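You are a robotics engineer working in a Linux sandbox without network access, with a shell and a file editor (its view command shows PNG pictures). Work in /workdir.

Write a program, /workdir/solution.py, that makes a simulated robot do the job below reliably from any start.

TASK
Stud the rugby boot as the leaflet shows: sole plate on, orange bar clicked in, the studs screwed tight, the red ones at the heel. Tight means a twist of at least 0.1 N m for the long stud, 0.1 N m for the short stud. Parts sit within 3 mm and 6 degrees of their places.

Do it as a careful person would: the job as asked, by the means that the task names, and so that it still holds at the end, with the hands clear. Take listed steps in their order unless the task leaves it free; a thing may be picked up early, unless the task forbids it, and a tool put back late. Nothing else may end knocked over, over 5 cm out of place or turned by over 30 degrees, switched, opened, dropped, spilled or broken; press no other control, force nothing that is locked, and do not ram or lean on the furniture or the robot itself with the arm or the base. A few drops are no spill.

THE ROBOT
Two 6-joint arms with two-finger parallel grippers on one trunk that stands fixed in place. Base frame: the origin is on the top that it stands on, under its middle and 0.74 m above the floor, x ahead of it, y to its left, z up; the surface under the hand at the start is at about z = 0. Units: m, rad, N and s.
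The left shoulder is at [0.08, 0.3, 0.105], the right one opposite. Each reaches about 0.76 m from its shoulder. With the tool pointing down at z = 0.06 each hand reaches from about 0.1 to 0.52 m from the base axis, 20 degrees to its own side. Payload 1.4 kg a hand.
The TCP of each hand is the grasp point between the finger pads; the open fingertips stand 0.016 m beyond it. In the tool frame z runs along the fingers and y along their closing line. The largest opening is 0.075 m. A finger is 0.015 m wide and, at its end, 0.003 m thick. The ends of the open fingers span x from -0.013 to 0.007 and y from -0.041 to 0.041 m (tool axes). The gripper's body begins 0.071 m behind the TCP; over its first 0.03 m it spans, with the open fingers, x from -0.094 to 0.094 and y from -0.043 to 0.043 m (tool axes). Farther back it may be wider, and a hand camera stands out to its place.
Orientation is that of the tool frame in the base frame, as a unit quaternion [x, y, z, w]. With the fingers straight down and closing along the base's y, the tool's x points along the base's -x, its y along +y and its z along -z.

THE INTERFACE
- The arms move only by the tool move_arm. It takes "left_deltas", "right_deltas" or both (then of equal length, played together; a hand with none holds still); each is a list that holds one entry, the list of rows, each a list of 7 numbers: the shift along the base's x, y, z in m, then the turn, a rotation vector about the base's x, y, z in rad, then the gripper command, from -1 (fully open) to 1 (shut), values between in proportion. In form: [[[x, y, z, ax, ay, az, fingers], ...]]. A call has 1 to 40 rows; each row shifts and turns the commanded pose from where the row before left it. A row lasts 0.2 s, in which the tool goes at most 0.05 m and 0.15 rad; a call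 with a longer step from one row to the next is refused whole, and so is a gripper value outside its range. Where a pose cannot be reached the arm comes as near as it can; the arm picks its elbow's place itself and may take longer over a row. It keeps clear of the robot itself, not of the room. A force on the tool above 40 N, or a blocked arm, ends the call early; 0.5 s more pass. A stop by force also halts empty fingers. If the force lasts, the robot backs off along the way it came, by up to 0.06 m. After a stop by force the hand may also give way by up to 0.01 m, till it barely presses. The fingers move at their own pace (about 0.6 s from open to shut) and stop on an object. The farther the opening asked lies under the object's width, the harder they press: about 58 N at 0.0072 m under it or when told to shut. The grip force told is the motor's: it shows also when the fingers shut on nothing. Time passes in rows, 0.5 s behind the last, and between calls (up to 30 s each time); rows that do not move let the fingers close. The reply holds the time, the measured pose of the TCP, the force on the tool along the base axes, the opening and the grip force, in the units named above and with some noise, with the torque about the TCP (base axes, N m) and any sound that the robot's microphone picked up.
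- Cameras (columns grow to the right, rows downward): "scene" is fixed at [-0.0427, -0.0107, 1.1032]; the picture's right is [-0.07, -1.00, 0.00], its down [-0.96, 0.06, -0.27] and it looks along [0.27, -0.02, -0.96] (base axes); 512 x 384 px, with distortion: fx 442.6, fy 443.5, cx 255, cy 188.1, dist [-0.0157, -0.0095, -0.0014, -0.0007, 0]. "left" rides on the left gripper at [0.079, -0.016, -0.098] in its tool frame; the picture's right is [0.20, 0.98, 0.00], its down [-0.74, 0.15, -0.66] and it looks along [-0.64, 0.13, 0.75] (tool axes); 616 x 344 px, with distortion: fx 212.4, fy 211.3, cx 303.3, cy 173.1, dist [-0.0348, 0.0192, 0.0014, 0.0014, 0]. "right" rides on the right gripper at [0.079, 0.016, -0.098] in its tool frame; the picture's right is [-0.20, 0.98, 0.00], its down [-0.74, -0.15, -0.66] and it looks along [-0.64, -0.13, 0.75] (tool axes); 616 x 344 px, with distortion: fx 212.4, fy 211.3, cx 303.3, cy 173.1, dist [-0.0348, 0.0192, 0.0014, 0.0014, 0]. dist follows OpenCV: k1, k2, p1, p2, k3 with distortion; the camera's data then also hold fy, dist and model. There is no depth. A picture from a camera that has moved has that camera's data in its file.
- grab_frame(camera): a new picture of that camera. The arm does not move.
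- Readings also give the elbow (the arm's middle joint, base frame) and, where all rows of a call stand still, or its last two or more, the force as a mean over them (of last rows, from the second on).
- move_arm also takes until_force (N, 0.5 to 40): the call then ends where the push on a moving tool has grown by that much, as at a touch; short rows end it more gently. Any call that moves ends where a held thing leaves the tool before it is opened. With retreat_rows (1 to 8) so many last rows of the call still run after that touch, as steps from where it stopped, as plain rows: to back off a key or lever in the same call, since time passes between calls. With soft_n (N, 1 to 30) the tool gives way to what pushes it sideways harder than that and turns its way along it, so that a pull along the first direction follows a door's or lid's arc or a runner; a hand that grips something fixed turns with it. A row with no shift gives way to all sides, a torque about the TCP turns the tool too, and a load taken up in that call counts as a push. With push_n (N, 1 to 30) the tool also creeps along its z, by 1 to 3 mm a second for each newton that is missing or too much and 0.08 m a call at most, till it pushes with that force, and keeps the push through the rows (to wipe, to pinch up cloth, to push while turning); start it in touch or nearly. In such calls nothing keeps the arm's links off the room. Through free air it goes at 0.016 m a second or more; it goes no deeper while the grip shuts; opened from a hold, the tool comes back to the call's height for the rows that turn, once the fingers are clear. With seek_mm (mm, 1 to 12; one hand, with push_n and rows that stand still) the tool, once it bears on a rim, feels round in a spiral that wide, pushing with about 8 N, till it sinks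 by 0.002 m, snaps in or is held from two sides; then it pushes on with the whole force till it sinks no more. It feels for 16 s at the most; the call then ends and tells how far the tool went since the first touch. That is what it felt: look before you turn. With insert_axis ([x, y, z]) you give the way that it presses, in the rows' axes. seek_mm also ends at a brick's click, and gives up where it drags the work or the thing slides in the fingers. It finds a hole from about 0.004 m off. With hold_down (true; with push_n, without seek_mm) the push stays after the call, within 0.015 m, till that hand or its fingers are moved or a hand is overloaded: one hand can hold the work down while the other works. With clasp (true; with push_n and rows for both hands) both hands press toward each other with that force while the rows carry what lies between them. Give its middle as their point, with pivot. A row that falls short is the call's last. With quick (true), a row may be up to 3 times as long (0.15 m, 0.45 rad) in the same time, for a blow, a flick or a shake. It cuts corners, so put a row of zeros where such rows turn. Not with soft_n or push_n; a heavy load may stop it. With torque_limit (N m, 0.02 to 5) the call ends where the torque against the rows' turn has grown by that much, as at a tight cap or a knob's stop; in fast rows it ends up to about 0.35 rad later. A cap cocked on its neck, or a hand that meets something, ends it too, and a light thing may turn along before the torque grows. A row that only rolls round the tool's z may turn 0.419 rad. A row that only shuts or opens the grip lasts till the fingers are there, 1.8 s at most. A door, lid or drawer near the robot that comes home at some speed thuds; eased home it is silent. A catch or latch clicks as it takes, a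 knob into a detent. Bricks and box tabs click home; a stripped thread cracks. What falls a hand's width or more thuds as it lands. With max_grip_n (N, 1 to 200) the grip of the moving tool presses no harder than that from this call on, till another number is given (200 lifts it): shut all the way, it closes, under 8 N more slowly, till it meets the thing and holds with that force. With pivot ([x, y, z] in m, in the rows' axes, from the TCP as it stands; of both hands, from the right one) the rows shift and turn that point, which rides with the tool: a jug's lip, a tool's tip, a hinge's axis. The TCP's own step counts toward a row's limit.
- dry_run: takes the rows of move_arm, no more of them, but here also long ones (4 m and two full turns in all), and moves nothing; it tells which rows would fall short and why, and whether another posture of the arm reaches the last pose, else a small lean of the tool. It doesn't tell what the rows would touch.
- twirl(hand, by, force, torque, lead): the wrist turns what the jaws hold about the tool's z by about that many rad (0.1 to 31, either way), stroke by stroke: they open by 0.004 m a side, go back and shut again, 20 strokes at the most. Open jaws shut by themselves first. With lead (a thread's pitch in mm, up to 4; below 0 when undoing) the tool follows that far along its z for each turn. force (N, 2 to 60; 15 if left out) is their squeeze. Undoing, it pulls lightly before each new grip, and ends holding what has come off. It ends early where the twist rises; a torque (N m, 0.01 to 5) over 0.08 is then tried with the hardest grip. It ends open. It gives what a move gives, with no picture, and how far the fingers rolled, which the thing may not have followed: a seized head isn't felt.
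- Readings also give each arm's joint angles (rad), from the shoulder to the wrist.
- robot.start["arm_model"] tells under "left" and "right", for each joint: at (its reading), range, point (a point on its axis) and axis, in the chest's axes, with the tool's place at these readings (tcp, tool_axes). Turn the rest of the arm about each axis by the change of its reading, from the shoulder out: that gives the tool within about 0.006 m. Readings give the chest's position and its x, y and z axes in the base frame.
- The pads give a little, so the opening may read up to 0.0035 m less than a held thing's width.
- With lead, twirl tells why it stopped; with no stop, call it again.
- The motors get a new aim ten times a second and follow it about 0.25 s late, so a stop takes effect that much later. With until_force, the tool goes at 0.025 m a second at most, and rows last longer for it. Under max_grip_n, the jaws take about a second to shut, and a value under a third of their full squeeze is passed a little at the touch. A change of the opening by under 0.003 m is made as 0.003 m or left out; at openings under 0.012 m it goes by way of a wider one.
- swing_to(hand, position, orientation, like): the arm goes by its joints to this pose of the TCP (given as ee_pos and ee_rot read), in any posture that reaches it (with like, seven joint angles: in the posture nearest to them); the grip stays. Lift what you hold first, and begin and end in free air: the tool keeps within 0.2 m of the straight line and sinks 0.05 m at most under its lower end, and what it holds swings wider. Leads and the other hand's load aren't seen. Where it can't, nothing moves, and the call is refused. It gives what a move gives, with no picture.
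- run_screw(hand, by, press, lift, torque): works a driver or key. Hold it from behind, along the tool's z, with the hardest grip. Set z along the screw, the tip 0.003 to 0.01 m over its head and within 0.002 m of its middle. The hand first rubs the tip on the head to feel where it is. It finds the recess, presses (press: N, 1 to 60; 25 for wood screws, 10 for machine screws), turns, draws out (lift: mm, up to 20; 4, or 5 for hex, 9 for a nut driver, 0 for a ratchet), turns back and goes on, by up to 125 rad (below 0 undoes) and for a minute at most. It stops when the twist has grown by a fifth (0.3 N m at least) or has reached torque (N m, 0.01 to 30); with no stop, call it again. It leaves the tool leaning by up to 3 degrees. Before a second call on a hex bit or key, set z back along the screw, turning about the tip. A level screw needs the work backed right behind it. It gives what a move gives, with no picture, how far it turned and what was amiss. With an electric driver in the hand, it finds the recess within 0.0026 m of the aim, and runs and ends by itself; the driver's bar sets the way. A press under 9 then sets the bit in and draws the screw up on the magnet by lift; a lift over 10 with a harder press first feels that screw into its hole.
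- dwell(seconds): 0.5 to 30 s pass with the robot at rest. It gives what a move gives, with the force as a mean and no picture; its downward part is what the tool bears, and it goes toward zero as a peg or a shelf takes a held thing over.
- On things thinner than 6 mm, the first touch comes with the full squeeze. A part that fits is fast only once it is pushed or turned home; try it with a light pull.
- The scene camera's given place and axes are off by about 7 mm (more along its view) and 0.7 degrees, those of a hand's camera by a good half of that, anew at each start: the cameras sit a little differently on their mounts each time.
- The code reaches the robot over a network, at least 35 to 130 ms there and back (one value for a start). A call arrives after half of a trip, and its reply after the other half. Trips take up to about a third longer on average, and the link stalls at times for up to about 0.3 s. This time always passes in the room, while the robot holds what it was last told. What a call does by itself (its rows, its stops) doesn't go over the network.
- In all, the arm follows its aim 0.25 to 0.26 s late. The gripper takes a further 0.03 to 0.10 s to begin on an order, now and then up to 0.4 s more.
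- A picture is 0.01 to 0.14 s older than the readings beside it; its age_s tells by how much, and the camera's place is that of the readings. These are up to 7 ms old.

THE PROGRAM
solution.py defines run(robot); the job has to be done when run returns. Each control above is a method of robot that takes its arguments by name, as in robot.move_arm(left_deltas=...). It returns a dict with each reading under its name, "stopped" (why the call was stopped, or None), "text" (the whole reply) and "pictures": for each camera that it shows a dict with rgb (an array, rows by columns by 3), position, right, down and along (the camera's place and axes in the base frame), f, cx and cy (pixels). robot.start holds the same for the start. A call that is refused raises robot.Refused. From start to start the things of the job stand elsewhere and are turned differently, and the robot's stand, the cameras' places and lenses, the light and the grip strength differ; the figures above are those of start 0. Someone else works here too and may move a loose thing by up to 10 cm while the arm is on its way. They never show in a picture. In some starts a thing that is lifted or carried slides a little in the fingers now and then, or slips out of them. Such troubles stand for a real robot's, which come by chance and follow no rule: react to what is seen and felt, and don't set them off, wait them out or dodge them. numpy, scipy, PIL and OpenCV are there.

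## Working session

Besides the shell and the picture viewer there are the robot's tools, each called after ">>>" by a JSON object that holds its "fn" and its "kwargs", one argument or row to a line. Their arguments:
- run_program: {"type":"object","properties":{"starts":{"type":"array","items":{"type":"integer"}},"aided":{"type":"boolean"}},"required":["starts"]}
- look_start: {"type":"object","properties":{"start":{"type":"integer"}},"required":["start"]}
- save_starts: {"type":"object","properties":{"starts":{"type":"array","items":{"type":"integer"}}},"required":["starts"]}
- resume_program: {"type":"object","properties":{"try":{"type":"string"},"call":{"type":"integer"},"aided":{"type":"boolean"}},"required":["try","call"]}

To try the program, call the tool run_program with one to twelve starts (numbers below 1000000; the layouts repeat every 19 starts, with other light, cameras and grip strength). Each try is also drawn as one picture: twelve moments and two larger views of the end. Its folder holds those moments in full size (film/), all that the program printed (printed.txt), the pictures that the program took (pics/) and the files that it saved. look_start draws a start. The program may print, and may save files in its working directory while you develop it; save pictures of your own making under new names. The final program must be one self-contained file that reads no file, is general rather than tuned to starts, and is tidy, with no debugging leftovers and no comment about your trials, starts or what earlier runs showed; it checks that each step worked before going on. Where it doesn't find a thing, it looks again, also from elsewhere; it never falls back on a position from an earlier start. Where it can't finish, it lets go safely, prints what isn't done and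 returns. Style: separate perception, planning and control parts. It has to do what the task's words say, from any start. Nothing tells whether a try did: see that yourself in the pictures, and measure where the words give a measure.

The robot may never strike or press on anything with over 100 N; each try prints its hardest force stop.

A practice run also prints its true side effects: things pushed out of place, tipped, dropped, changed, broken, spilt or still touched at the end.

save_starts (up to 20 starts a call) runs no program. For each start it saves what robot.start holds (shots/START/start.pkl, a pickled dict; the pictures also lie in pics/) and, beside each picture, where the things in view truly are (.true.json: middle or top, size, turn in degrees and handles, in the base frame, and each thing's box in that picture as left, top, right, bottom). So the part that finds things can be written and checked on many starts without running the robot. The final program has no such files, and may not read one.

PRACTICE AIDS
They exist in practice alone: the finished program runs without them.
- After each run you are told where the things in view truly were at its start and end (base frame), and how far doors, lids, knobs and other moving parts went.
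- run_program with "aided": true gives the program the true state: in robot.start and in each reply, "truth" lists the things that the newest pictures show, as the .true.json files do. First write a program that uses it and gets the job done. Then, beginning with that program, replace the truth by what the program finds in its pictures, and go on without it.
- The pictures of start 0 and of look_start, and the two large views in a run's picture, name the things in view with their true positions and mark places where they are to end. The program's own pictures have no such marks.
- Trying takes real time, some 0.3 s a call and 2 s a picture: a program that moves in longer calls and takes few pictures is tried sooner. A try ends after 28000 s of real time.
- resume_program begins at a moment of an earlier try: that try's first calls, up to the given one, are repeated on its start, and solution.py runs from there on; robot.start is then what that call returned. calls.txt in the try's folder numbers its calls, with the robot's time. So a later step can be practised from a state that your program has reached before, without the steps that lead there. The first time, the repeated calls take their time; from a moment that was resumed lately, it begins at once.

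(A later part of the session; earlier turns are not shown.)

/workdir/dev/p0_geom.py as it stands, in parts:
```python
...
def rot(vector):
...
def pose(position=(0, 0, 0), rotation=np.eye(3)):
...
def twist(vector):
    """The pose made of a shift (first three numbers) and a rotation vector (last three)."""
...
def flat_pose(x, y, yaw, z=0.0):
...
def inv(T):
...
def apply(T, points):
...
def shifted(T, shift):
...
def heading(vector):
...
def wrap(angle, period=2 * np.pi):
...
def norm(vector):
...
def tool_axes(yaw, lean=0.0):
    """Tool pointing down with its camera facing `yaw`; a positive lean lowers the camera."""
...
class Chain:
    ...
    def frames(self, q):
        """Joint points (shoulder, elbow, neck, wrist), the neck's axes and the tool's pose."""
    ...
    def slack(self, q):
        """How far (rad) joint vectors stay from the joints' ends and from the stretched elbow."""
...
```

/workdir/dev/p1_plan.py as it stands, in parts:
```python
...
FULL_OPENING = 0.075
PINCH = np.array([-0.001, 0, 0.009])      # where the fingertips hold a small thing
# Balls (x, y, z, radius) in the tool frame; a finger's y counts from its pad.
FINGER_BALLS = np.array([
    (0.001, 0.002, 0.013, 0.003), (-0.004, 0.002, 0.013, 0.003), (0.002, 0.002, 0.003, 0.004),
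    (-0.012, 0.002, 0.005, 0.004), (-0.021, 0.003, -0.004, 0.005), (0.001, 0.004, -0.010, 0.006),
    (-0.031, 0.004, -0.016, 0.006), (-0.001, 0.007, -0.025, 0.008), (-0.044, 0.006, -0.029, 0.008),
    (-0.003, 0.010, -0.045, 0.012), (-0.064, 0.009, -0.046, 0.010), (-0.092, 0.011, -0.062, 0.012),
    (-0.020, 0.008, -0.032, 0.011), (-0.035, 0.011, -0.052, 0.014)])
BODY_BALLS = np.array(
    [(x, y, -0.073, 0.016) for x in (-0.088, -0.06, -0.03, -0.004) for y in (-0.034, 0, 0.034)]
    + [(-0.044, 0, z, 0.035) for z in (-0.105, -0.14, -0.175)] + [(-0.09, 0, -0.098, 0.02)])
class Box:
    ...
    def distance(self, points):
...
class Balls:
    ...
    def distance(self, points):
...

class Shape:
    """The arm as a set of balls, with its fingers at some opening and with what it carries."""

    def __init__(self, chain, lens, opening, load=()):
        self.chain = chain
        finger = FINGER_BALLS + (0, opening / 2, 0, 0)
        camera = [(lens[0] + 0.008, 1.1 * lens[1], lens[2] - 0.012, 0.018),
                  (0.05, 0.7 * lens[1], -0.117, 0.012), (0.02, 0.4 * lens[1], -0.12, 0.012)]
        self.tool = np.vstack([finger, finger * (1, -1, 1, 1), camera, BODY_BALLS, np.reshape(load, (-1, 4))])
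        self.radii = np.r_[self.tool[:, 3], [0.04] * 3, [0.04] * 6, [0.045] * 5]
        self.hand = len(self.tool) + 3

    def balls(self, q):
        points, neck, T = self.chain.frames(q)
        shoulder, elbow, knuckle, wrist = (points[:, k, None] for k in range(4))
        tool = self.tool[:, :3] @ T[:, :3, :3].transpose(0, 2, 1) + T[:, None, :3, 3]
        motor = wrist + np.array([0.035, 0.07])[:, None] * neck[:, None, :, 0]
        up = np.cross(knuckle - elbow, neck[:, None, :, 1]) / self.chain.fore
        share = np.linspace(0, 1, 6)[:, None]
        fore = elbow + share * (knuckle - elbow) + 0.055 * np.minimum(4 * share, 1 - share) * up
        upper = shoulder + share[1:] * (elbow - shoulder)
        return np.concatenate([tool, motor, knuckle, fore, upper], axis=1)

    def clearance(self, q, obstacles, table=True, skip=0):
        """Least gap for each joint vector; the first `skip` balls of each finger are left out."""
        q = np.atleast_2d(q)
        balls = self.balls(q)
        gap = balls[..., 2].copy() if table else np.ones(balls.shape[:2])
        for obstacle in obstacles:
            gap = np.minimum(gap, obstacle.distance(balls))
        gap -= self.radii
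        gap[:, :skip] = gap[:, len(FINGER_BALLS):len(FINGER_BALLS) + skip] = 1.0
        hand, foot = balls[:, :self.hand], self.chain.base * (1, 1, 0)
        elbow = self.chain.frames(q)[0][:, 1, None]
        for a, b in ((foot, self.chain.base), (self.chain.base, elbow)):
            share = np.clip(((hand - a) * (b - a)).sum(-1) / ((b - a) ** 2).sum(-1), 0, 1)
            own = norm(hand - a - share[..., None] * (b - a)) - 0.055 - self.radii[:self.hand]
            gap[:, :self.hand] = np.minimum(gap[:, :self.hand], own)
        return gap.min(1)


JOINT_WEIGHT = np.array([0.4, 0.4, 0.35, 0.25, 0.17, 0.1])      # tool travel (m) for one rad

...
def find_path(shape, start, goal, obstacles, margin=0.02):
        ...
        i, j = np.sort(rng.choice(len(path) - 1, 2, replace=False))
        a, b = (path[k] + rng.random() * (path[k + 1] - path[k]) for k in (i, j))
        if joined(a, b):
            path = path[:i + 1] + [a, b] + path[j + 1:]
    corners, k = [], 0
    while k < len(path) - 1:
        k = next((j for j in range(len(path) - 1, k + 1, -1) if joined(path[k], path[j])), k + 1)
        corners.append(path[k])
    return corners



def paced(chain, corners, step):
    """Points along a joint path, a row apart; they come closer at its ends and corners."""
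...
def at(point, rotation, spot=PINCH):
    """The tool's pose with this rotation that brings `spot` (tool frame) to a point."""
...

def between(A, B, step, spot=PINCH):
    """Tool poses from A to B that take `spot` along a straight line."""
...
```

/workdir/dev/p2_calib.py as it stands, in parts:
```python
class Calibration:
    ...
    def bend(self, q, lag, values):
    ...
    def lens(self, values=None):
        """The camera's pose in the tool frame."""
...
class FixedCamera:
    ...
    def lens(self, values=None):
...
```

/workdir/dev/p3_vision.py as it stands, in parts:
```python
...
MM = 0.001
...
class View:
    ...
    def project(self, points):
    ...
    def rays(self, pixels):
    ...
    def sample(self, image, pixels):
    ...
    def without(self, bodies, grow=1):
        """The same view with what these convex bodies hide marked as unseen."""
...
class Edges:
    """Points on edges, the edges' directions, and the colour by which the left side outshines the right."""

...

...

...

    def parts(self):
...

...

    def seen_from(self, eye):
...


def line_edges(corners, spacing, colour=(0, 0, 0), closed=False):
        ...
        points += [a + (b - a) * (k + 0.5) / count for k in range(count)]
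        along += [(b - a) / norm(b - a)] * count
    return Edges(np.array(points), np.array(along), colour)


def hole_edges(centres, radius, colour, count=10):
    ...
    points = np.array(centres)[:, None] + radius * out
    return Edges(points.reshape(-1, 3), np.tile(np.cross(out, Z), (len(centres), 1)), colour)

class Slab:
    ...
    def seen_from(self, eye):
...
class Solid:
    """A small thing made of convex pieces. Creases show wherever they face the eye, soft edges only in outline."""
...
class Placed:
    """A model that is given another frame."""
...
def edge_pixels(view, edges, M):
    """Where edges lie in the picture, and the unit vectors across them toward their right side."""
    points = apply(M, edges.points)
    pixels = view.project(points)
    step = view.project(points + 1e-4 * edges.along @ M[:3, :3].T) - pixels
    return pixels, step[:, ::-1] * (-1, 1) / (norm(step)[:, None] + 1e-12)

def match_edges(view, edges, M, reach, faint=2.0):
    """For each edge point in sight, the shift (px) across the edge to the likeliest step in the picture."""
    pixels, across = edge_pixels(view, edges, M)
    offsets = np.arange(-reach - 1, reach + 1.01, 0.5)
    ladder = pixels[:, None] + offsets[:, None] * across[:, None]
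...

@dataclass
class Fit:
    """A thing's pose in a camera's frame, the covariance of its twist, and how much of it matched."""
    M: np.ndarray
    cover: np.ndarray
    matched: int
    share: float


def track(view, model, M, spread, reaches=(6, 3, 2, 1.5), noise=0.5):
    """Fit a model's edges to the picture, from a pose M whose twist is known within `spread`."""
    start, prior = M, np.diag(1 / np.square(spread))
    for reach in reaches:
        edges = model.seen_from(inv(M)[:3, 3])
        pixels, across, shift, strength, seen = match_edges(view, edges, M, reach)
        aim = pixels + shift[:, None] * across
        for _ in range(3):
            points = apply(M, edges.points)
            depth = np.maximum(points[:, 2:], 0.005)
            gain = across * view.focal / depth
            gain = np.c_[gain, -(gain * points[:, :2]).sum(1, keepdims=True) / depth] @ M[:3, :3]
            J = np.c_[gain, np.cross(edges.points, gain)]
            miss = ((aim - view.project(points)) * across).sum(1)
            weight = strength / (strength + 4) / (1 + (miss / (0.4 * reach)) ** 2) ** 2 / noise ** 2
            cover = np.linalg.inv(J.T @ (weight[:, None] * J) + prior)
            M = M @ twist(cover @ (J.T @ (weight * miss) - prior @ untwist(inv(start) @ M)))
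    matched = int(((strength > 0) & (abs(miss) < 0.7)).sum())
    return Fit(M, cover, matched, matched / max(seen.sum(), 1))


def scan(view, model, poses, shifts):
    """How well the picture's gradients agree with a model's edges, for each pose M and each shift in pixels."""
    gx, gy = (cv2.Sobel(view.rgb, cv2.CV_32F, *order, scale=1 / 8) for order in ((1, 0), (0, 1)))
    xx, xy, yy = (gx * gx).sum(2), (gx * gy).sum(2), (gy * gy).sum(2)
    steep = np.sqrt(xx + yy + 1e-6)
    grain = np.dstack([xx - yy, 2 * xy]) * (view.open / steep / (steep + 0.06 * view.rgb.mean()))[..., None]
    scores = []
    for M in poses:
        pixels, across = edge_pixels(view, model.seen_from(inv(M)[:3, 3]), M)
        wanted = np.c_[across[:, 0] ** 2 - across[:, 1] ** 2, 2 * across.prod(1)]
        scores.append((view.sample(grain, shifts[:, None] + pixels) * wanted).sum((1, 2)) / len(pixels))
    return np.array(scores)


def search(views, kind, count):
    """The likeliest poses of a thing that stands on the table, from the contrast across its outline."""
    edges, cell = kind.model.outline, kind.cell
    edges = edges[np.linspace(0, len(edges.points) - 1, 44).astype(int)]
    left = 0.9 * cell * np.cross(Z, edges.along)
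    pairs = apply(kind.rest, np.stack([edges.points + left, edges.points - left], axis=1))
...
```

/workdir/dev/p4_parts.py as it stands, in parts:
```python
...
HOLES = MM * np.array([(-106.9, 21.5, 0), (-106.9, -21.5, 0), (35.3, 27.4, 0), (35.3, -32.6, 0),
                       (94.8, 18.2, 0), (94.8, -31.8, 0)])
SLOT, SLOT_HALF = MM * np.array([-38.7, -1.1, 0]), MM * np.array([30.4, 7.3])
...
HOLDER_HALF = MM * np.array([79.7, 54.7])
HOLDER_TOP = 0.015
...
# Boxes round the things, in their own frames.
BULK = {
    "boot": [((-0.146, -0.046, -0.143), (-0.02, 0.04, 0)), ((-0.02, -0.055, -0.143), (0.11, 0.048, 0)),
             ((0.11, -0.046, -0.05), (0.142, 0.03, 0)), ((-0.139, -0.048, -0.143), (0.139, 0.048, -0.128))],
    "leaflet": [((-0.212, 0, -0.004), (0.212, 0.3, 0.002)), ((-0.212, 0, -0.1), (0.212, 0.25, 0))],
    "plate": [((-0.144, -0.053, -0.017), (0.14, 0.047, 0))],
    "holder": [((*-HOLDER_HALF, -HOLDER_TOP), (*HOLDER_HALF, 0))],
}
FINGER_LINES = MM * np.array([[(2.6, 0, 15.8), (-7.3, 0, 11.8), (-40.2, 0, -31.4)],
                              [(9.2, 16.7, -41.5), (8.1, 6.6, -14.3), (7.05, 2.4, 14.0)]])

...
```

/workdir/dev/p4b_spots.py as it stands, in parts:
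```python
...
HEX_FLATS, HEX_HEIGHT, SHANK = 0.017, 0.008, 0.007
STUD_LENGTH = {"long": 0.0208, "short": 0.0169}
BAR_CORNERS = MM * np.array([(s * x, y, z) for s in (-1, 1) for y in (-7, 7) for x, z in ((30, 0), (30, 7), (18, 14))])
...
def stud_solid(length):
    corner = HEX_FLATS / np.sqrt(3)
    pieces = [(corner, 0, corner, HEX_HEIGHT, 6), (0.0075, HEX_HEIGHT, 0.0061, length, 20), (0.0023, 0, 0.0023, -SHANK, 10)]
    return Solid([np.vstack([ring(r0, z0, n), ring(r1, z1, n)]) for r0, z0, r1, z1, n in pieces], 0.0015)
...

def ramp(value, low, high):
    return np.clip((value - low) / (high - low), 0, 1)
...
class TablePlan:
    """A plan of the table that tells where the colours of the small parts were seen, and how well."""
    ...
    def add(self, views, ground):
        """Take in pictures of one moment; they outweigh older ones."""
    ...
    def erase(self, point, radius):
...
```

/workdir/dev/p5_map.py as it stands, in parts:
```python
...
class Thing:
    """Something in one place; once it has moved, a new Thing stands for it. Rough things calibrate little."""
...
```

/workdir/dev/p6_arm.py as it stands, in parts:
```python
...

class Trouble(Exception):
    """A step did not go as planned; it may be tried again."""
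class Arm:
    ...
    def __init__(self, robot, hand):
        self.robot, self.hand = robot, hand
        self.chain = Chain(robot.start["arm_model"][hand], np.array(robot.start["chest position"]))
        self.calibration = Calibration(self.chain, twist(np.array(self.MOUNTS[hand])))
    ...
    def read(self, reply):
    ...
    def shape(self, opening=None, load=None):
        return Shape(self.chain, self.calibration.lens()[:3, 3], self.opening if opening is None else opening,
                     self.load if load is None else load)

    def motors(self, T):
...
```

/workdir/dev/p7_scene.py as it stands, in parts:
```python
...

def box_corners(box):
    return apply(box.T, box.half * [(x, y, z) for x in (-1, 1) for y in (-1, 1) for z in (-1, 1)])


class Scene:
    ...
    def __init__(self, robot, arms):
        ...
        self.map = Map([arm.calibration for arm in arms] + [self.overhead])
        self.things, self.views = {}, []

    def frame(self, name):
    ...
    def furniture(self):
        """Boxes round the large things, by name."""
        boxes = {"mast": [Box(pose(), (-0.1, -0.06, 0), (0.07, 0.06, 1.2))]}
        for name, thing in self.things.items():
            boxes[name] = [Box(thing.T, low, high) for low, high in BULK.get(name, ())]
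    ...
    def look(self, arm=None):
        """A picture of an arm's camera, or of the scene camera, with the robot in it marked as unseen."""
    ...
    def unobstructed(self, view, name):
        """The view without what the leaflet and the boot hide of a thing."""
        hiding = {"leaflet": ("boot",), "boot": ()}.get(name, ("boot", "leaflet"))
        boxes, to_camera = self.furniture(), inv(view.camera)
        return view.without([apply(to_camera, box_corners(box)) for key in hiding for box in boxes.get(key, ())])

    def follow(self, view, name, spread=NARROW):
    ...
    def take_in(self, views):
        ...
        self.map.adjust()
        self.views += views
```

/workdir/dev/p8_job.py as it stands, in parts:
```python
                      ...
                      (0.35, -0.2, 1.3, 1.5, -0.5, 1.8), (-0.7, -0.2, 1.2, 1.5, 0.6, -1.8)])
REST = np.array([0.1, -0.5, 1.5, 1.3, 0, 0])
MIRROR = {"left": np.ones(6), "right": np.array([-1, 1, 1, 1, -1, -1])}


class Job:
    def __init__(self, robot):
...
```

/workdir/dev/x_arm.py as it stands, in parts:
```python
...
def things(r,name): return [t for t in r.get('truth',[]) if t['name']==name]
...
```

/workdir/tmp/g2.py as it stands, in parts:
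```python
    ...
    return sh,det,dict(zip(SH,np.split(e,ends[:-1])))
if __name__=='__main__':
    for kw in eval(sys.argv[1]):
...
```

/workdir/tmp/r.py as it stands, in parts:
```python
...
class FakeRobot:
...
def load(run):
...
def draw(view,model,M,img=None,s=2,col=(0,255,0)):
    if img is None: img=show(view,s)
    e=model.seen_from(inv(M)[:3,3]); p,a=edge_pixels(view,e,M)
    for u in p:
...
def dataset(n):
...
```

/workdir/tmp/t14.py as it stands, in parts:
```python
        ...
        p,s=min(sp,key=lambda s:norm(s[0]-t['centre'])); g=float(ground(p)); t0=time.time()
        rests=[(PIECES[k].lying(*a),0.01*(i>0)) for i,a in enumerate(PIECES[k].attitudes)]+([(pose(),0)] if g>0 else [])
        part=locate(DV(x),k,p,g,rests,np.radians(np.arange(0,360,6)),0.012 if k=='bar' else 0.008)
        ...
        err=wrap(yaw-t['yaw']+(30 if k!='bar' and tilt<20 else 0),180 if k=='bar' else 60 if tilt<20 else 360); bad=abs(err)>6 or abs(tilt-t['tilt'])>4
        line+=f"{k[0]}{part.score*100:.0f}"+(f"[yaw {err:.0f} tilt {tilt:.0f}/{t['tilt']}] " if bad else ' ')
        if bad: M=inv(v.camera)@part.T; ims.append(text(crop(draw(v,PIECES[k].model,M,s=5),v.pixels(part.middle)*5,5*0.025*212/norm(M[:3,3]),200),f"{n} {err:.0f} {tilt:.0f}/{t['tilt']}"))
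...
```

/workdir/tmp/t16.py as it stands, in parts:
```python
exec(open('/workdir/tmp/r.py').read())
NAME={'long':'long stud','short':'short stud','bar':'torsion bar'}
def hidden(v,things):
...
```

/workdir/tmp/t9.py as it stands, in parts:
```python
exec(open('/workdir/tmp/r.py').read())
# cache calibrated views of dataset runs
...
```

```bash
cd /workdir && cat dev/x10.py | head -40; python - <<'E'
import json,glob
for n in range(19):
    tr={}
    for f in sorted(glob.glob(f'shots/{n}/pics/*.true.json')):
        d=json.load(open(f)); d=d if isinstance(d,list) else d.get('things',d)
        for t in d: tr[(t['name'],tuple(t['centre']))]=t
    s=f'{n:2d} '
    for t in tr.values():
        if t['name'] in('sole plate','sole plate rest','torsion bar'): s+=f"{t['name'][-4:]} {t['centre'][0]:.3f},{t['centre'][1]:.3f} {t['yaw']:.0f} t{t['tilt']} "+(str(t['size']) if n==0 else '')+' | '
    print(s)
E
```

```text
def work(robot,L,R,obs):
    R.g=1; R.shot(); t0=time.time(); base=R.q.copy(); y0=heading(R.T[:3,0])
    for m in list(np.arange(0.1,2.05,0.1)):
        r=R.push(0*Z,Z*0,R.q.copy(),n=1,rest=2,M=-m*Z); R.show('M %.1f yaw %.1f'%(m,np.degrees(heading(R.T[:3,0])-y0)),'long stud')
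        if r['stopped'] or 'heard' in r['text']: break
    print(time.time()-t0)
 0 late 0.509,0.336 -9 t0 [0.284, 0.099, 0.005] |  bar 0.256,0.108 61 t0 [0.06, 0.014, 0.014] | rest 0.510,0.340 -9 t0 [0.182, 0.09, 0.012] | 
 1 late 0.278,0.266 -19 t0  |  bar 0.206,0.140 169 t0  | rest 0.279,0.269 -19 t0  | 
 2 late 0.735,-0.157 -112 t0  |  bar 0.491,0.121 -107 t0  | rest 0.738,-0.158 -112 t0  | 
 3 late 0.325,0.363 -4 t0  |  bar 0.275,0.244 114 t0  | rest 0.325,0.366 -4 t0  | 
 4 late 0.294,0.353 16 t0  |  bar 0.201,0.112 24 t0  | rest 0.293,0.357 16 t0  | 
 5 late 0.411,0.406 -26 t0  |  bar 0.279,0.244 -178 t0  | rest 0.413,0.410 -26 t0  | 
 6 late 0.347,0.271 0 t0  |  bar 0.291,0.182 -26 t0  | rest 0.347,0.274 0 t0  | 
 7 late 0.512,0.452 -15 t0  |  bar 0.382,0.372 158 t0  | rest 0.513,0.456 -15 t0  | 
 8 late 0.298,0.267 1 t0  |  bar 0.218,0.020 64 t0  | rest 0.298,0.270 1 t0  | 
 9 late 0.291,0.404 -7 t0  |  bar 0.319,0.226 96 t0  | rest 0.291,0.407 -7 t0  | 
10 late 0.418,0.365 28 t0  | rest 0.417,0.368 28 t0  | 
11 late 0.256,0.443 -21 t0  |  bar 0.294,0.235 -121 t0  | rest 0.257,0.446 -21 t0  | 
12 late 0.278,0.281 -20 t0  |  bar 0.291,0.002 143 t0  | rest 0.279,0.284 -20 t0  | 
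13 late 0.471,0.344 13 t0  |  bar 0.429,0.222 162 t0  | rest 0.471,0.347 13 t0  | 
14 late 0.408,0.268 23 t0  |  bar 0.150,0.080 -60 t0  | rest 0.407,0.271 23 t0  | 
15 late 0.464,0.459 -4 t0  |  bar 0.221,0.155 23 t0  | rest 0.464,0.463 -4 t0  | 
16 late 0.389,0.276 -19 t0  |  bar 0.192,-0.034 -91 t0  | rest 0.390,0.279 -19 t0  | 
17 late 0.264,0.414 14 t0  |  bar 0.076,0.125 -89 t0  | rest 0.263,0.417 14 t0  | 
18 late 0.409,0.369 5 t0  |  bar 0.330,0.194 -168 t0  | rest 0.409,0.372 5 t0  | 
```

```bash
cd /workdir && python - <<'E'
import re
p='dev/p1_plan.py'; s=open(p).read()
s=s.replace('''PINCH = np.array([-0.001, 0, 0.009])      # where the fingertips hold a small thing
''','''PINCH = np.array([-0.001, 0, 0.009])      # where the fingertips hold a small thing
TIP_CORNERS = np.array([(0.005, 0, 0.0168), (-0.0073, 0, 0.0118)])
''')
s=s.replace('''    (0.001, 0.002, 0.013, 0.003), (-0.004, 0.002, 0.013, 0.003), (0.002, 0.002, 0.003, 0.004),
    (-0.012, 0.002, 0.005, 0.004), (-0.021, 0.003, -0.004, 0.005), (0.001, 0.004, -0.010, 0.006),''','''    (0.004, 0.0015, 0.014, 0.002), (-0.005, 0.0015, 0.0105, 0.002), (0.003, 0.002, 0.003, 0.004),
    (-0.011, 0.002, 0.003, 0.004), (-0.020, 0.003, -0.005, 0.005), (0.002, 0.004, -0.010, 0.006),''')
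a=s.index('class Shape:'); b=s.index('JOINT_WEIGHT =')
s=s[:a]+'''class Shape:
    """The arm as a set of balls, with its fingers at some opening and with what it carries."""

    def __init__(self, calibration, opening, load=()):
        self.calibration, self.chain, lens = calibration, calibration.chain, calibration.lens()[:3, 3]
        finger = FINGER_BALLS + (0, opening / 2, 0, 0)
        camera = [(lens[0] + 0.008, 1.1 * lens[1], lens[2] - 0.012, 0.018),
                  (0.05, 0.7 * lens[1], -0.117, 0.012), (0.02, 0.4 * lens[1], -0.12, 0.012)]
        self.tool = np.vstack([finger, finger * (1, -1, 1, 1), camera, BODY_BALLS, np.reshape(load, (-1, 4))])
        self.radii = np.r_[self.tool[:, 3], [0.04] * 3, [0.04] * 6, [0.045] * 5]
        self.margins = np.r_[0.001 + 0.06 * norm(self.tool[:, :3] - PINCH), [0.015] * 14]
        self.hand = len(self.tool) + 3

    def balls(self, q):
        points, neck, T = self.chain.frames(q + self.calibration.bend(q, 0, self.calibration.values))
        shoulder, elbow, knuckle, wrist = (points[:, k, None] for k in range(4))
        tool = self.tool[:, :3] @ T[:, :3, :3].transpose(0, 2, 1) + T[:, None, :3, 3]
        motor = wrist + np.array([0.035, 0.07])[:, None] * neck[:, None, :, 0]
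        up = np.cross(knuckle - elbow, neck[:, None, :, 1]) / self.chain.fore
        share = np.linspace(0, 1, 6)[:, None]
        fore = elbow + share * (knuckle - elbow) + 0.055 * np.minimum(4 * share, 1 - share) * up
        upper = shoulder + share[1:] * (elbow - shoulder)
        return apply(twist(self.calibration.values[4]), np.concatenate([tool, motor, knuckle, fore, upper], axis=1))

    def gaps(self, q, obstacles):
        """For each joint vector, each ball's gap to the table, the obstacles and the arm's own shoulder."""
        q = np.atleast_2d(q)
        balls = self.balls(q)
        gap = np.min([balls[..., 2]] + [obstacle.distance(balls) for obstacle in obstacles], axis=0)
        hand, foot = balls[:, :self.hand], self.chain.base * (1, 1, 0)
        elbow = self.chain.frames(q)[0][:, 1, None]
        for a, b in ((foot, self.chain.base), (self.chain.base, elbow)):
            share = np.clip(((hand - a) * (b - a)).sum(-1) / ((b - a) ** 2).sum(-1), 0, 1)
            gap[:, :self.hand] = np.minimum(gap[:, :self.hand], norm(hand - a - share[..., None] * (b - a)) - 0.055)
        return gap - self.radii

    def clearance(self, q, obstacles):
        return self.gaps(q, obstacles).min(1)

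    def ease(self, tools, obstacles, rises=(0, 0.04)):
        """How freely the arm takes these poses and those above them: not at all at 0, with room to spare at 1."""
        ease = np.full(tools.shape[:-2], 1.5)
        for rise in rises:
            q = self.calibration.motors(pose(rise * Z) @ tools)
            ease = np.minimum(ease, self.chain.slack(q) / 0.1)
            if (ease > 0).any():
                ease[ease > 0] = np.minimum(ease[ease > 0], (self.gaps(q[ease > 0], obstacles) / self.margins).min(1))
        return ease


'''+s[b:]
s=s.replace('''    return corners



def paced''','''    return corners


def paced''')
s=s.replace('''def between(A, B''','''def pinching(point, rotation):
    """The tool's pose with the fingertips reaching down to a point and their pinch straight above it."""
    T = at(point, rotation)
    return shifted(T, (point[2] - apply(T, TIP_CORNERS)[:, 2].min()) * Z)


def between(A, B''')
open(p,'w').write(s)

p='dev/p6_arm.py'; s=open(p).read()
s=s.replace('''        return Shape(self.chain, self.calibration.lens()[:3, 3], self.opening if opening is None else opening,
                     self.load if load is None else load)''','''        return Shape(self.calibration, self.opening if opening is None else opening, self.load if load is None else load)''')
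open(p,'w').write(s)

p='dev/p3_vision.py'; s=open(p).read()
s=s.replace('''"""Points on edges, the edges' directions, and the colour by which the left side outshines the right."""''','''"""Points on edges, the stretch of edge that each stands for, and the colour by which its left outshines its right."""''')
s=s.replace("along += [(b - a) / norm(b - a)] * count","along += [(b - a) / count] * count")
s=s.replace("np.tile(np.cross(out, Z), (len(centres), 1)), colour)","np.tile(np.cross(out, Z), (len(centres), 1)) * 2 * np.pi * radius / count, colour)")
s=s.replace('''    """Where edges lie in the picture, and the unit vectors across them toward their right side."""
    points = apply(M, edges.points)
    pixels = view.project(points)
    step = view.project(points + 1e-4 * edges.along @ M[:3, :3].T) - pixels
    return pixels, step[:, ::-1] * (-1, 1) / (norm(step)[:, None] + 1e-12)''','''    """Where edges lie in the picture, the unit vectors across them toward their right, and their lengths."""
    points = apply(M, edges.points)
    pixels = view.project(points)
    step = 100 * (view.project(points + 0.01 * edges.along @ M[:3, :3].T) - pixels)
    return pixels, step[:, ::-1] * (-1, 1) / (norm(step)[:, None] + 1e-12), norm(step)''')
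s=s.replace("    pixels, across = edge_pixels(view, edges, M)\n    offsets","    pixels, across, _ = edge_pixels(view, edges, M)\n    offsets")
a=s.index('def scan('); b=s.index('def search(')
s=s[:a]+'''def scan(view, model, poses, shifts):
    """How many mm of a model's edges the picture's gradients bear out, for each pose M and each shift in pixels."""
    gx, gy = (cv2.Sobel(np.log(view.rgb + 8), cv2.CV_32F, *order, scale=1 / 8) for order in ((1, 0), (0, 1)))
    xx, xy, yy = (gx * gx).sum(2), (gx * gy).sum(2), (gy * gy).sum(2)
    steep = np.sqrt(xx + yy + 1e-9)
    grain = np.dstack([(xx - yy) / steep / (steep + 0.15), 2 * xy / steep / (steep + 0.15), -0.1 + 0 * xy])
    grain *= view.open[..., None]
    scores = []
    for M in poses:
        pixels, across, length = edge_pixels(view, model.seen_from(inv(M)[:3, 3]), M)
        wanted = np.c_[across[:, 0] ** 2 - across[:, 1] ** 2, 2 * across.prod(1), np.ones(len(across))]
        wanted *= length[:, None] * M[2, 3] / view.focal[0] / MM
        scores.append(view.sample(grain, shifts[:, None] + pixels).reshape(len(shifts), -1) @ wanted.ravel())
    return np.array(scores)


'''+s[b:]
s=s.replace("left = 0.9 * cell * np.cross(Z, edges.along)","left = 0.9 * cell * np.cross(Z, edges.along) / norm(edges.along)[:, None]")
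open(p,'w').write(s)

p='dev/p4b_spots.py'; s=open(p).read()
s=s.replace('''    pieces = [(corner, 0, corner, HEX_HEIGHT, 6), (0.0075, HEX_HEIGHT, 0.0061, length, 20), (0.0023, 0, 0.0023, -SHANK, 10)]''','''    pieces = [(corner, 0, corner, HEX_HEIGHT, 6), (0.0076, HEX_HEIGHT - MM, 0.0061, length, 20),
              (0.0023, MM, 0.0023, -SHANK, 10)]''')
open(p,'w').write(s)
E
sed -i 's/p,a=edge_pixels(view,e,M)/p,a,_=edge_pixels(view,e,M)/' tmp/r.py
sed -i 's/0.01\*(i>0)/0.5*(i>0)+6*(a[0] in (180,49))/; s/part.score\*100:.0f/part.score:.0f/' tmp/t14.py; python tmp/t14.py 0 1 2 3 4 5 6 7 8 9 10 11 12 13 | sed 's/|l.*||/ /'
```

```text
 0    b107 b73 s37 s41 l62 l59 s31 s42 l37 l47 s40 s45 s42 s47 
 1    b103 l33 s44 s43 s26[yaw -29 tilt 0/0] l53 s44 
 2    l43 s32 b118 s40 l42 s39 s41 
 3    s34 b78 s31 s35[yaw -6 tilt 0/0] l58 l49 s45 
 4    b105 l53 s42 s38 l45 s34 s35 
 5    NONE s35 s38 l38[yaw -48 tilt 106/104] s29 s33 l39 
 6    b106 s31 s42 l44 s29 l46 s32 
 7    l56 l54 s39 s30 s35 s39 b105 b95 s33 s41 l34 l45 s36 s39 
 8    b82 l52 s38 s28 l30 s37 s27 
 9    NONE s48 l50 s30 s23[yaw 6 tilt 0/0] l31 s36 
10    b122 l51 s46 s29[yaw -24 tilt 0/0] s38 s32 l49 
11    b95 s37 l45 s26[yaw 23 tilt 0/0] l29 s22[yaw 18 tilt 0/0] s31 
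12    l33[yaw 96 tilt 100/100] s45 s43 l40 s37 s28 
13    b87 s38 s42 l43 l46 s45 s44 
0.44476842880249023
```

View /workdir/tmp/a.png

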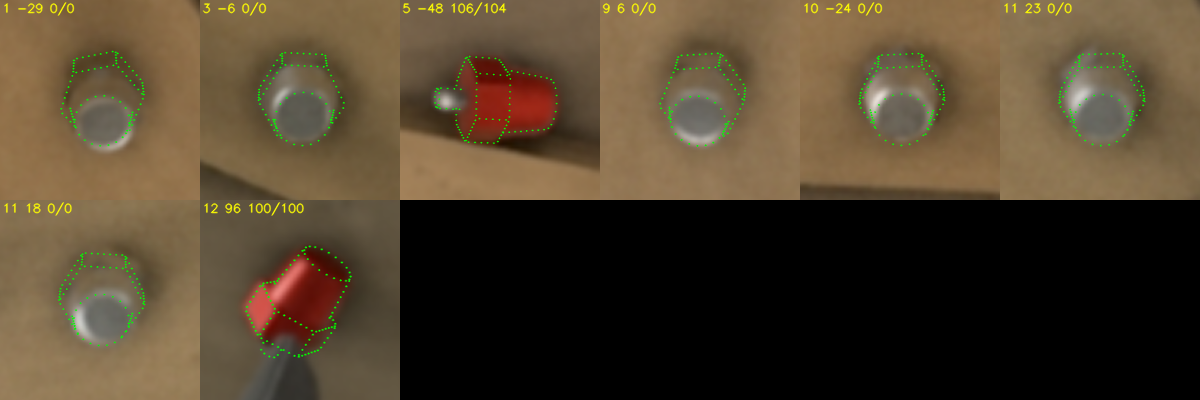

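```bash
cd /workdir && python - <<'E'
p='dev/p4_parts.py'; s=open(p).read()
a=s.index('BULK = {'); b=s.index('FINGER_LINES')
s=s[:a]+'''BULK = {
    "boot": [((-0.146, -0.046, -0.143), (-0.02, 0.04, -0.006)), ((-0.02, -0.055, -0.143), (0.11, 0.048, -0.006)),
             ((0.11, -0.046, -0.05), (0.142, 0.03, -0.006)), ((-0.139, -0.048, -0.143), (0.139, 0.048, -0.128))],
    "leaflet": [((-0.212, 0, -0.004), (0.212, 0.3, 0.002)), ((-0.212, 0, -0.1), (0.212, 0.25, 0))],
    "plate": [((-0.144, -0.035, -0.005), (-0.01, 0.035, 0)), ((-0.01, -0.053, -0.005), (0.14, 0.047, 0))],
    "holder": [((*-HOLDER_HALF, -HOLDER_TOP), (*HOLDER_HALF, 0))],
}
PLATE_REST = ((-0.093, -0.046, -0.017), (0.091, 0.046, -0.005))
'''+s[b:]
open(p,'w').write(s)

p='dev/p4b_spots.py'; s=open(p).read()
a=s.index('@dataclass\nclass Piece'); b=s.index('def ramp(')
s=s[:a]+'''@dataclass
class Piece:
    """A kind of small part: its shape, its middle and size, the edge length (mm) that makes a sighting, and
    the ways it can lie: tilt about y, roll about z, and how much (mm of edge) speaks against that way."""
    model: Solid
    middle: np.ndarray
    radius: float
    enough: float
    attitudes: tuple

    def lying(self, tilt, roll):
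        """Its pose when it lies so with its middle over the origin."""
        R = rot(np.radians(tilt) * Y) @ rot(np.radians(roll) * Z)
        return pose((*-(R @ self.middle)[:2], -(self.model.corners @ R[2]).min()), R)


PIECES = {
    "long": Piece(stud_solid(STUD_LENGTH["long"]), 0.009 * Z, 0.014, 20,
                  ((100, 30, 0), (106, 0, 0.5), (180, 0, 6), (49, 30, 6))),
    "short": Piece(stud_solid(STUD_LENGTH["short"]), 0.007 * Z, 0.013, 16,
                   ((90, 30, 0), (105, 30, 0), (112, 0, 0.5), (180, 0, 6), (49, 30, 6))),
    "bar": Piece(Solid([BAR_CORNERS], 0.003), 0.007 * Z, 0.031, 45, ((0, 0, 0), (90, 90, 3), (180, 0, 3))),
}


@dataclass
class Part:
    """A thing to pick up: its pose, the height of what it rests on, and its scores for each way of lying."""
    kind: str
    T: np.ndarray
    ground: float
    score: float = 0.0
    evidence: np.ndarray = 0.0

    @property
    def middle(self):
        return apply(self.T, PIECES[self.kind].middle if self.kind in PIECES else (0, 0, 0))

    @property
    def tilt(self):
        return np.arccos(np.clip(self.T[2, 2], -1, 1))


def pixel_shifts(view, point, reach):
    """A grid of shifts in the picture that covers so many metres round a point."""
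    count = reach * view.focal[0] / norm(point - view.camera[:3, 3])
    steps = np.arange(-np.ceil(count), count + 1, max(1, count // 10))
    return np.stack(np.meshgrid(steps, steps), axis=-1).reshape(-1, 2)


def locate(view, kind, point, ground, rests, reach, evidence=0.0):
    """The part near a point, in the likeliest of these rest poses; `evidence` is from an earlier look."""
    piece, to_camera, eye = PIECES[kind], inv(view.camera), view.camera[:3, 3]
    shifts, yaws = pixel_shifts(view, point, reach), np.radians(np.arange(0, 360, 6))
    poses = [to_camera @ flat_pose(*point[:2], yaw, ground) for yaw in yaws]
    scores = np.array([scan(view, Placed(piece.model, rest), poses, shifts) - doubt for rest, doubt in rests])
    evidence = evidence + scores.max(2)
    i, k = np.unravel_index(evidence.argmax(), evidence.shape)
    rest = rests[i][0]
    middle = np.r_[point[:2], ground + apply(rest, piece.middle)[2]]
    ray = view.camera[:3, :3] @ view.rays(view.pixels(middle) + shifts[scores[i, k].argmax()])[0]
    place = flat_pose(*(eye + ray * (middle[2] - eye[2]) / ray[2])[:2], yaws[k], ground)
    fit = track(view, Placed(piece.model, rest), to_camera @ place, (0.002, 0.002, 0.0003, 0.01, 0.01, 0.08), (2, 1.5, 1.5))
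    return Part(kind, view.camera @ fit.M @ rest, ground, scores[i, k].max(), evidence)


'''+s[b:]
open(p,'w').write(s)

p='dev/p7_scene.py'; s=open(p).read()
s=s.replace('''

def box_corners''','''MAST = Box(pose(), (-0.1, -0.045, 0), (0.04, 0.045, 1.2))
FEET = [Box(flat_pose(0, 0, yaw), (-0.051, -0.021, 0), (0.051, 0.021, 0.045)) for yaw in np.arange(4) * np.pi / 4]
FEET += [Box(pose((0.06, y, 0)), (-0.05, -0.105, 0), (0.045, 0.105, 0.02)) for y in (-0.3, 0.3)]


def box_corners''')
s=s.replace("self.things, self.views = {}, []","self.things, self.plan, self.spots = {}, TablePlan(), {}\n        self.fixtures = {\"robot\": [MAST, *FEET], \"rest\": [], \"fittings\": []}")
s=s.replace('''        boxes = {"mast": [Box(pose(), (-0.1, -0.06, 0), (0.07, 0.06, 1.2))]}
''','''        boxes = dict(self.fixtures)
''')
s=s.replace('''        hiding = {"leaflet": ("boot",), "boot": ()}.get(name, ("boot", "leaflet"))
        boxes, to_camera = self.furniture(), inv(view.camera)
        return view.without([apply(to_camera, box_corners(box)) for key in hiding for box in boxes.get(key, ())])
''','''        hiding = {"leaflet": ("boot",), "boot": ("fittings",), "table": ("boot", "leaflet", "plate", *self.fixtures)}
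        boxes, to_camera = self.furniture(), inv(view.camera)
        return view.without([apply(to_camera, box_corners(box))
                             for key in hiding.get(name, ("boot", "leaflet")) for box in boxes.get(key, ())])
''')
s=s.replace('''        self.views += views
''','''        if "plate" in self.things:
            self.fixtures["rest"] = [Box(self.frame("plate"), *PLATE_REST)]
        self.chart(views)

    def ground(self, points):
        """The height of the table, or of the holder, under points."""
        if "holder" not in self.things:
            return 0 * points[..., 2]
        return HOLDER_TOP * (abs(apply(inv(self.frame("holder")), points)[..., :2]) < HOLDER_HALF).all(-1)

    def chart(self, views):
        """Enter in the plan where small parts seem to be."""
        sighted = {sighting.calibration for sighting in self.map.sightings}
        self.plan.add([self.unobstructed(view, "table") for view in views if view.calibration in sighted], self.ground)
        self.spots = {kind: self.plan.spots(kind) for kind in PIECES}

    def forget(self, point, radius):
        self.plan.erase(point, radius)
        self.spots = {kind: self.plan.spots(kind) for kind in PIECES}

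    def inspect(self, view, kind, point, earlier=None):
        """The small part near a point, or None. An earlier sight of it there helps to tell how it lies."""
        piece, ground = PIECES[kind], float(self.ground(point))
        rests = [(piece.lying(tilt, roll), doubt) for tilt, roll, doubt in piece.attitudes]
        rests += [] if kind == "bar" else [(pose(), 0 if ground else 99)]
        part = locate(view, kind, point, ground, rests, 0.35 * piece.radius + 0.004, earlier.evidence if earlier else 0)
        return part if part.score > piece.enough else None
''')
open(p,'w').write(s)
E
cat > dev/p9_grips.py <<'E'

# ======================================================================================
# Planning: where to look from, how to grip and where to put down
# ======================================================================================

LEANS = np.radians(np.arange(-35, 85, 5))
YAWS = np.radians(np.arange(0, 360, 10))
OPENINGS = {"plate": 0.07, "bar": 0.032, "long": 0.032, "short": 0.032}
STROKE_OPENING = 0.028
# Where the fingertips reach on the plate and on the bar, and how high above a stud's seat or the table.
GRIP_POINTS = {"plate": MM * np.array([-40, -1.1, -3.8]), "bar": MM * np.array([0, 0, 8.0])}
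TIP_HEIGHT = 0.0022
STUD_PINCH = 0.008 * Z
ENTERED = SHANK - 0.002          # height of a stud's seat over the plate when its thread begins to catch
CATCH, STROKE = np.radians(40), np.radians(60)
GOOD_EASE = 0.45


@dataclass
class Move:
    """How an arm takes a thing, and the tool's pose where it leaves it: in its seat, or on the table on the way."""
    arm: object
    take: np.ndarray
    opening: float
    leave: np.ndarray
    merit: float
    final: bool = True


def worst_in_turn(ease, turn):
    """For each of YAWS (last axis), the least ease on a clockwise turn from it."""
    return np.min([np.roll(ease, k, axis=-1) for k in range(round(turn / YAWS[1]) + 1)], axis=0)


def takes(part, direct=True):
    """Tool poses that grip a thing, and the opening for each; `direct` ones let it be put in its seat."""
    T, opening, leans = part.T, OPENINGS[part.kind], LEANS[LEANS < 0.9]
    if part.kind in GRIP_POINTS:
        point, yaws = apply(T, GRIP_POINTS[part.kind]), heading(T[:, 0]) + np.array([0, np.pi])
    elif part.tilt < 0.3:
        point, yaws, leans = T[:3, 3] + TIP_HEIGHT * Z, YAWS, LEANS[abs(LEANS - 0.57) < 0.14]
    else:
        point = np.r_[apply(T, STUD_PINCH)[:2], part.ground + TIP_HEIGHT]
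        yaws = heading(T[:, 2]) + np.radians([0] if direct else [0, 180, 90, -90])
    tools, openings = [], []
    for k, yaw in enumerate(yaws):
        endwise = part.tilt > 0.3 and k > 1
        tools += [pinching(point, tool_axes(yaw, lean)) for lean in leans]
        openings += [opening + 0.012 * endwise] * len(leans)
    return np.array(tools), np.array(openings)


class Planner:
    def __init__(self, scene):
        self.scene, self.arms = scene, scene.arms

    def obstacles(self, arm, part=None, resting=False):
        """All that an arm must keep clear of, but for one thing. The other arm may be taken as `resting`."""
        boxes = [box for name, own in self.scene.furniture().items() if not (part and name == part.kind) for box in own]
        other = next(other for other in self.arms if other is not arm)
        shape = other.shape()
        centres, radii = list(shape.balls((other.rest if resting else other.q)[None])[0]), list(shape.radii + 0.01)
        for kind, spots in self.scene.spots.items():
            for point, _ in spots:
                if not (part and kind == part.kind and norm((point - part.middle)[:2]) < PIECES[kind].radius):
                    centres.append(point)
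                    radii.append(PIECES[kind].radius)
        return boxes + [Balls(centres, radii)]

    def ease(self, arm, tools, openings, part=None, **options):
        obstacles, openings = self.obstacles(arm, part, True), np.broadcast_to(openings, tools.shape[:-2])
        ease = np.zeros(openings.shape)
        for opening in np.unique(openings):
            ease[openings == opening] = arm.shape(opening, ()).ease(tools[openings == opening], obstacles, **options)
        return ease

    def viewpoint(self, arm, point, distance, side=None, slant=0.45):
        """Joints that have the camera look at a point, as nearly as may be toward `side` and this far off the
        vertical, with what they cost."""
        lens, obstacles = arm.calibration.lens(), self.obstacles(arm, resting=True)
        spots = [apply(lens, distance * far * np.array([0, -0.3, 0.954])) for far in (1, 1.25, 1.6)]
        poses = np.array([at(point, tool_axes(yaw, lean), spot) for spot in spots for yaw in YAWS[::2] for lean in LEANS[::2]])
        q = arm.motors(poses)
        poses, q = poses[arm.chain.slack(q) > 0.06], q[arm.chain.slack(q) > 0.06]
        if not len(q):
            return None, np.inf
        way = point - (poses @ lens)[:, :3, 3]
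        far, way = norm(way), way / norm(way)[:, None]
        sight = point - way[:, None] * np.linspace(0.045, distance, 12)[:, None]
        cost = abs(np.arccos(-way[:, 2]) - slant) + norm((q - arm.q) * JOINT_WEIGHT) + 2 * (far / distance - 1)
        cost += 0 if side is None else 0.5 * abs(wrap(np.arctan2(way[:, 1], way[:, 0]) - side))
        cost += 5 * (np.min([obstacle.distance(sight).min(1) for obstacle in obstacles], axis=0) < 0.012)
        cost[arm.shape(FULL_OPENING, ()).clearance(q, obstacles) < 0.015] = np.inf
        return q[cost.argmin()], cost.min()

    def entries(self, arm, hole):
        """For each of LEANS, the best pose in which to set a stud in a hole and turn it till it catches."""
        tools = np.array([[at(hole + ENTERED * Z + STUD_PINCH, tool_axes(yaw, lean)) for yaw in YAWS] for lean in LEANS])
        ease = worst_in_turn(self.ease(arm, tools, OPENINGS["long"], rises=(0, 0.05)), CATCH)
        ease += 0.1 * np.maximum(worst_in_turn(ease, YAWS[1]) + np.roll(ease, -1, axis=1), 0) - 0.3
        return tools[np.arange(len(LEANS)), ease.argmax(1)], ease.max(1)

    def stroke(self, arm, hole):
        """The yaw and lean at which to begin the strokes that screw a stud down, and their ease."""
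        leans = LEANS[abs(LEANS - 0.6) < 0.2]
        tools = np.array([[pinching(hole + TIP_HEIGHT * Z, tool_axes(yaw, lean)) for yaw in YAWS] for lean in leans])
        ease = worst_in_turn(self.ease(arm, tools, STROKE_OPENING), STROKE + 2 * YAWS[1])
        swing = np.nan_to_num(abs(arm.motors(np.roll(tools, 4, axis=1))[..., 4]))
        i, k = np.unravel_index((ease - 0.3 * swing - abs(leans - 0.55)[:, None]).argmax(), ease.shape)
        return YAWS[k] - YAWS[1], leans[i], ease[i, k]

    def seating(self, arm, part, tools, seat, entries):
        """For grips on a thing, the tool's poses with the thing in its seat, and their merit."""
        if part.kind in GRIP_POINTS:
            seats = [seat, seat @ flat_pose(0, 0, np.pi)][:2 if part.kind == "bar" else 1]
            leaves = np.array([T @ inv(part.T) @ tools for T in seats])
            ease = self.ease(arm, leaves, OPENINGS[part.kind], part if part.kind == "plate" else None, rises=(0, 0.05))
            ease -= abs(np.arcsin(tools[:, 2, 0]) + 0.45)
            return leaves[ease.argmax(0), np.arange(len(tools))], ease.max(0)
        axis = part.T[:3, 2] @ tools[:, :3, :3]
        lean = np.arctan2(-axis[:, 0], -axis[:, 2])
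        merit = np.interp(lean, LEANS, entries[1], -1, -1) - 0.5 * abs(lean - 0.55)
        return entries[0][abs(lean[:, None] - LEANS).argmin(1)], merit

    def direct(self, arm, parts, seat, entries):
        """For each of several poses of a thing, the best move that takes it straight to its seat."""
        tools, openings = takes(parts[0])
        leaves, merit = self.seating(arm, parts[0], tools, seat, entries)
        keep = merit >= min(0, merit.max())
        tools = np.array([part.T for part in parts])[:, None] @ inv(parts[0].T) @ tools[keep]
        ease = self.ease(arm, tools, openings[keep], parts[0])
        total = np.minimum(ease, merit[keep]) + 0.1 * (ease + merit[keep]) - 0.2
        return [Move(arm, own[k], openings[keep][k], leaves[keep][k], row[k])
                for own, row, k in zip(tools, total, total.argmax(1))]

    def stagings(self, part):
        """The thing's pose if it lay in free places of the table, turned in all ways."""
        points = np.array([(x, y, 0) for x in np.arange(0.14, 0.55, 0.045) for y in np.arange(-0.45, 0.46, 0.045)])
        size = PIECES[part.kind].radius if part.kind in PIECES else 0.11
        room = np.min([obstacle.distance(points) for obstacle in self.obstacles(self.arms[0], part, True)], axis=0)
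        lying = pose((*-part.middle[:2], -part.ground)) @ part.T
        return [Part(part.kind, flat_pose(x, y, yaw) @ lying, 0.0)
                for x, y, _ in points[room > size + 0.035] for yaw in YAWS[::3]]

    def move(self, part, seat):
        """The best move that brings a thing to its seat, or else to a place from where one does."""
        entries = {arm: None if part.kind in GRIP_POINTS else self.entries(arm, seat[:3, 3]) for arm in self.arms}
        best = max((self.direct(arm, [part], seat, entries[arm])[0] for arm in self.arms), key=lambda move: move.merit)
        if best.merit > GOOD_EASE:
            return best
        places = self.stagings(part)
        onward = np.max([[move.merit for move in self.direct(arm, [part] + places, seat, entries[arm])[1:]]
                         for arm in self.arms], axis=0)
        order = np.argsort(-onward)[:120]
        tools, openings = takes(part, direct=False)
        for arm in self.arms:
            ease = self.ease(arm, tools, openings, part) - 20 * (openings - OPENINGS[part.kind])
            for k in np.argsort(-ease)[:8]:
                leaves = np.array([places[i].T for i in order]) @ inv(part.T) @ tools[k]
                merits = np.array([self.ease(arm, leaves, openings[k], part), onward[order], 0 * order + ease[k]])
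                merit = 0.6 * merits.min(0) + 0.03 * merits.sum(0) - 0.1 - 0.1 * norm((leaves - tools[k])[:, :3, 3])
                if merit.max() > best.merit:
                    best = Move(arm, tools[k], openings[k], leaves[merit.argmax()], merit.max(), False)
        return best
E
python - <<'E'
p='/workdir/dev/p6_arm.py'; s=open(p).read()
s=s.replace('''class Trouble(''','''REST = np.array([0.1, -0.5, 1.5, 1.3, 0, 0])
MIRROR = {"left": np.ones(6), "right": np.array([-1, 1, 1, 1, -1, -1])}


class Trouble(''')
s=s.replace("self.robot, self.hand = robot, hand\n","self.robot, self.hand, self.rest = robot, hand, REST * MIRROR[hand]\n")
open(p,'w').write(s)
E
echo "dev/p0_geom.py dev/p1_plan.py dev/p2_calib.py dev/p3_vision.py dev/p4_parts.py dev/p4b_spots.py dev/p5_map.py dev/p7_scene.py dev/p9_grips.py dev/p6_arm.py dev/p8_job.py" > parts.txt
cat tmp/t9.py | head -30
cat > tmp/u1.py <<'E'
exec(open('/workdir/tmp/r.py').read())
NAME={'long':'long stud','short':'short stud','bar':'torsion bar'}; KN={v:k for k,v in NAME.items()}
def world(n):
    d=dataset(n); st=pickle.load(open(f'/workdir/shots/{n}/start.pkl','rb')); job=Job(FakeRobot(st)); sc=job.scene
    for k,T in d['things0'].items(): sc.things[k]=Thing(k,T,[1]*6)
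    sc.fixtures['rest']=[Box(sc.frame('plate'),*PLATE_REST)]
    for a in job.arms: a.q=a.rest
    tr={}
    for x in d['views']:
        if x['tag']=='survey':
            for t in x['truth']: tr[(t['name'],round(t['centre'][0],2),round(t['centre'][1],2))]=t
    parts=[]
    for t in tr.values():
        k=KN.get(t['name'])
        if not k: continue
        c=np.array(t['centre']); yaw=np.radians(t['yaw'])
        if k=='bar': P=Part(k,flat_pose(*c[:2],yaw),0)
        elif t['tilt']<10: P=Part(k,flat_pose(*c[:2],yaw,0.015),0.015)
        else: P=Part(k,flat_pose(*c[:2],yaw)@PIECES[k].lying(t['tilt'],30),0)
        parts.append(P)
    return job,sorted(parts,key=lambda p:['bar','long','short'].index(p.kind))
def lean(T): return np.degrees(np.arctan2(-T[2,0],-T[2,2]))
if __name__=='__main__':
  for n in map(int,sys.argv[1:]):
    job,parts=world(n); sc=job.scene; pl=Planner(sc); B=sc.frame('boot'); line=f'{n:2d} '; h=0; t0=time.time()
    for i,P in enumerate([Part('plate',sc.frame('plate'),0.012)]+parts):
        sc.spots={k:[(p.middle*(1,1,0)+(p.ground+0.012)*Z,1) for p in parts[max(i-1,0):] if p.kind==k] for k in PIECES}
        seat=B if P.kind=='plate' else B@pose(SLOT-0.007*Z) if P.kind=='bar' else B@pose(HOLES[min(h,5)])
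        m=pl.move(P,seat); line+=f"|{P.kind[0]}{np.degrees(P.tilt):.0f} {m.arm.hand[0].upper()}{m.merit:.1f} {lean(m.take):.0f}>"+(f"{lean(m.leave):.0f}" if m.final else 'ST'+('e' if m.opening>OPENINGS[P.kind] else ''))
        if P.kind=='plate': sc.things['plate'].T=B
        elif P.kind=='bar': sc.fixtures['fittings'].append(Box(seat,(-0.03,-0.007,0),(0.03,0.007,0.014)))
        else:
            line+=' s%.1f'%max(pl.stroke(a,seat[:3,3])[2] for a in job.arms)
            sc.fixtures['fittings'].append(Box(seat,(-0.009,-0.009,0),(0.009,0.009,STUD_LENGTH[P.kind]))); h+=1
    print(line,'%.0fs'%(time.time()-t0))
E
python tmp/u1.py 0 1 2 3 4 5 6 7 8 9 10 11 12 13
```

```text
exec(open('/workdir/tmp/r.py').read())
# cache calibrated views of dataset runs
for run in sys.argv[1:]:
    V=[]; done=False; E=[]; A=[]
    for job,arm,e in replay(run):
        if e['tag']=='survey': V.append(job.scene.look(arm)); E.append(e); A.append(V[-1]); continue
        if not done:
            job.scene.take_in(V); done=True; early=[v.camera for v in V]; things0={n:t.T for n,t in job.scene.things.items()}
        v=job.scene.look(arm); E.append(e); A.append(v)
        if any([job.scene.follow(v,n) for n in ('boot','plate','holder') if n in job.scene.things]): job.scene.map.adjust()
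    D=[dict(png=e['pic']['rgb'],open=np.packbits(v.open>0),shape=v.open.shape,cam=v.camera,early=early[k] if k<len(early) else None,focal=v.focal,centre=v.centre,dist=v.dist,truth=e['truth'],tag=e['tag'],hand=e['hand']) for k,(v,e) in enumerate(zip(A,E))]
    mis=np.array([s.misfit for s in job.scene.map.sightings if s.thing and s.thing.name!='leaflet'])
    print(run,len(mis),'rms',np.sqrt((mis**2).mean()).round(1),'max',mis.max().round(1),'scene',job.scene.overhead.values*1000)
    pickle.dump(dict(views=D,things={n:t.T for n,t in job.scene.things.items()},things0=things0,values=[a.calibration.values for a in job.arms]),open(f'/workdir/tmp/ds_{run}.pkl','wb'))bash:  4899 Killed                     python tmp/u1.py 0 1 2 3 4 5 6 7 8 9 10 11 12 13
```

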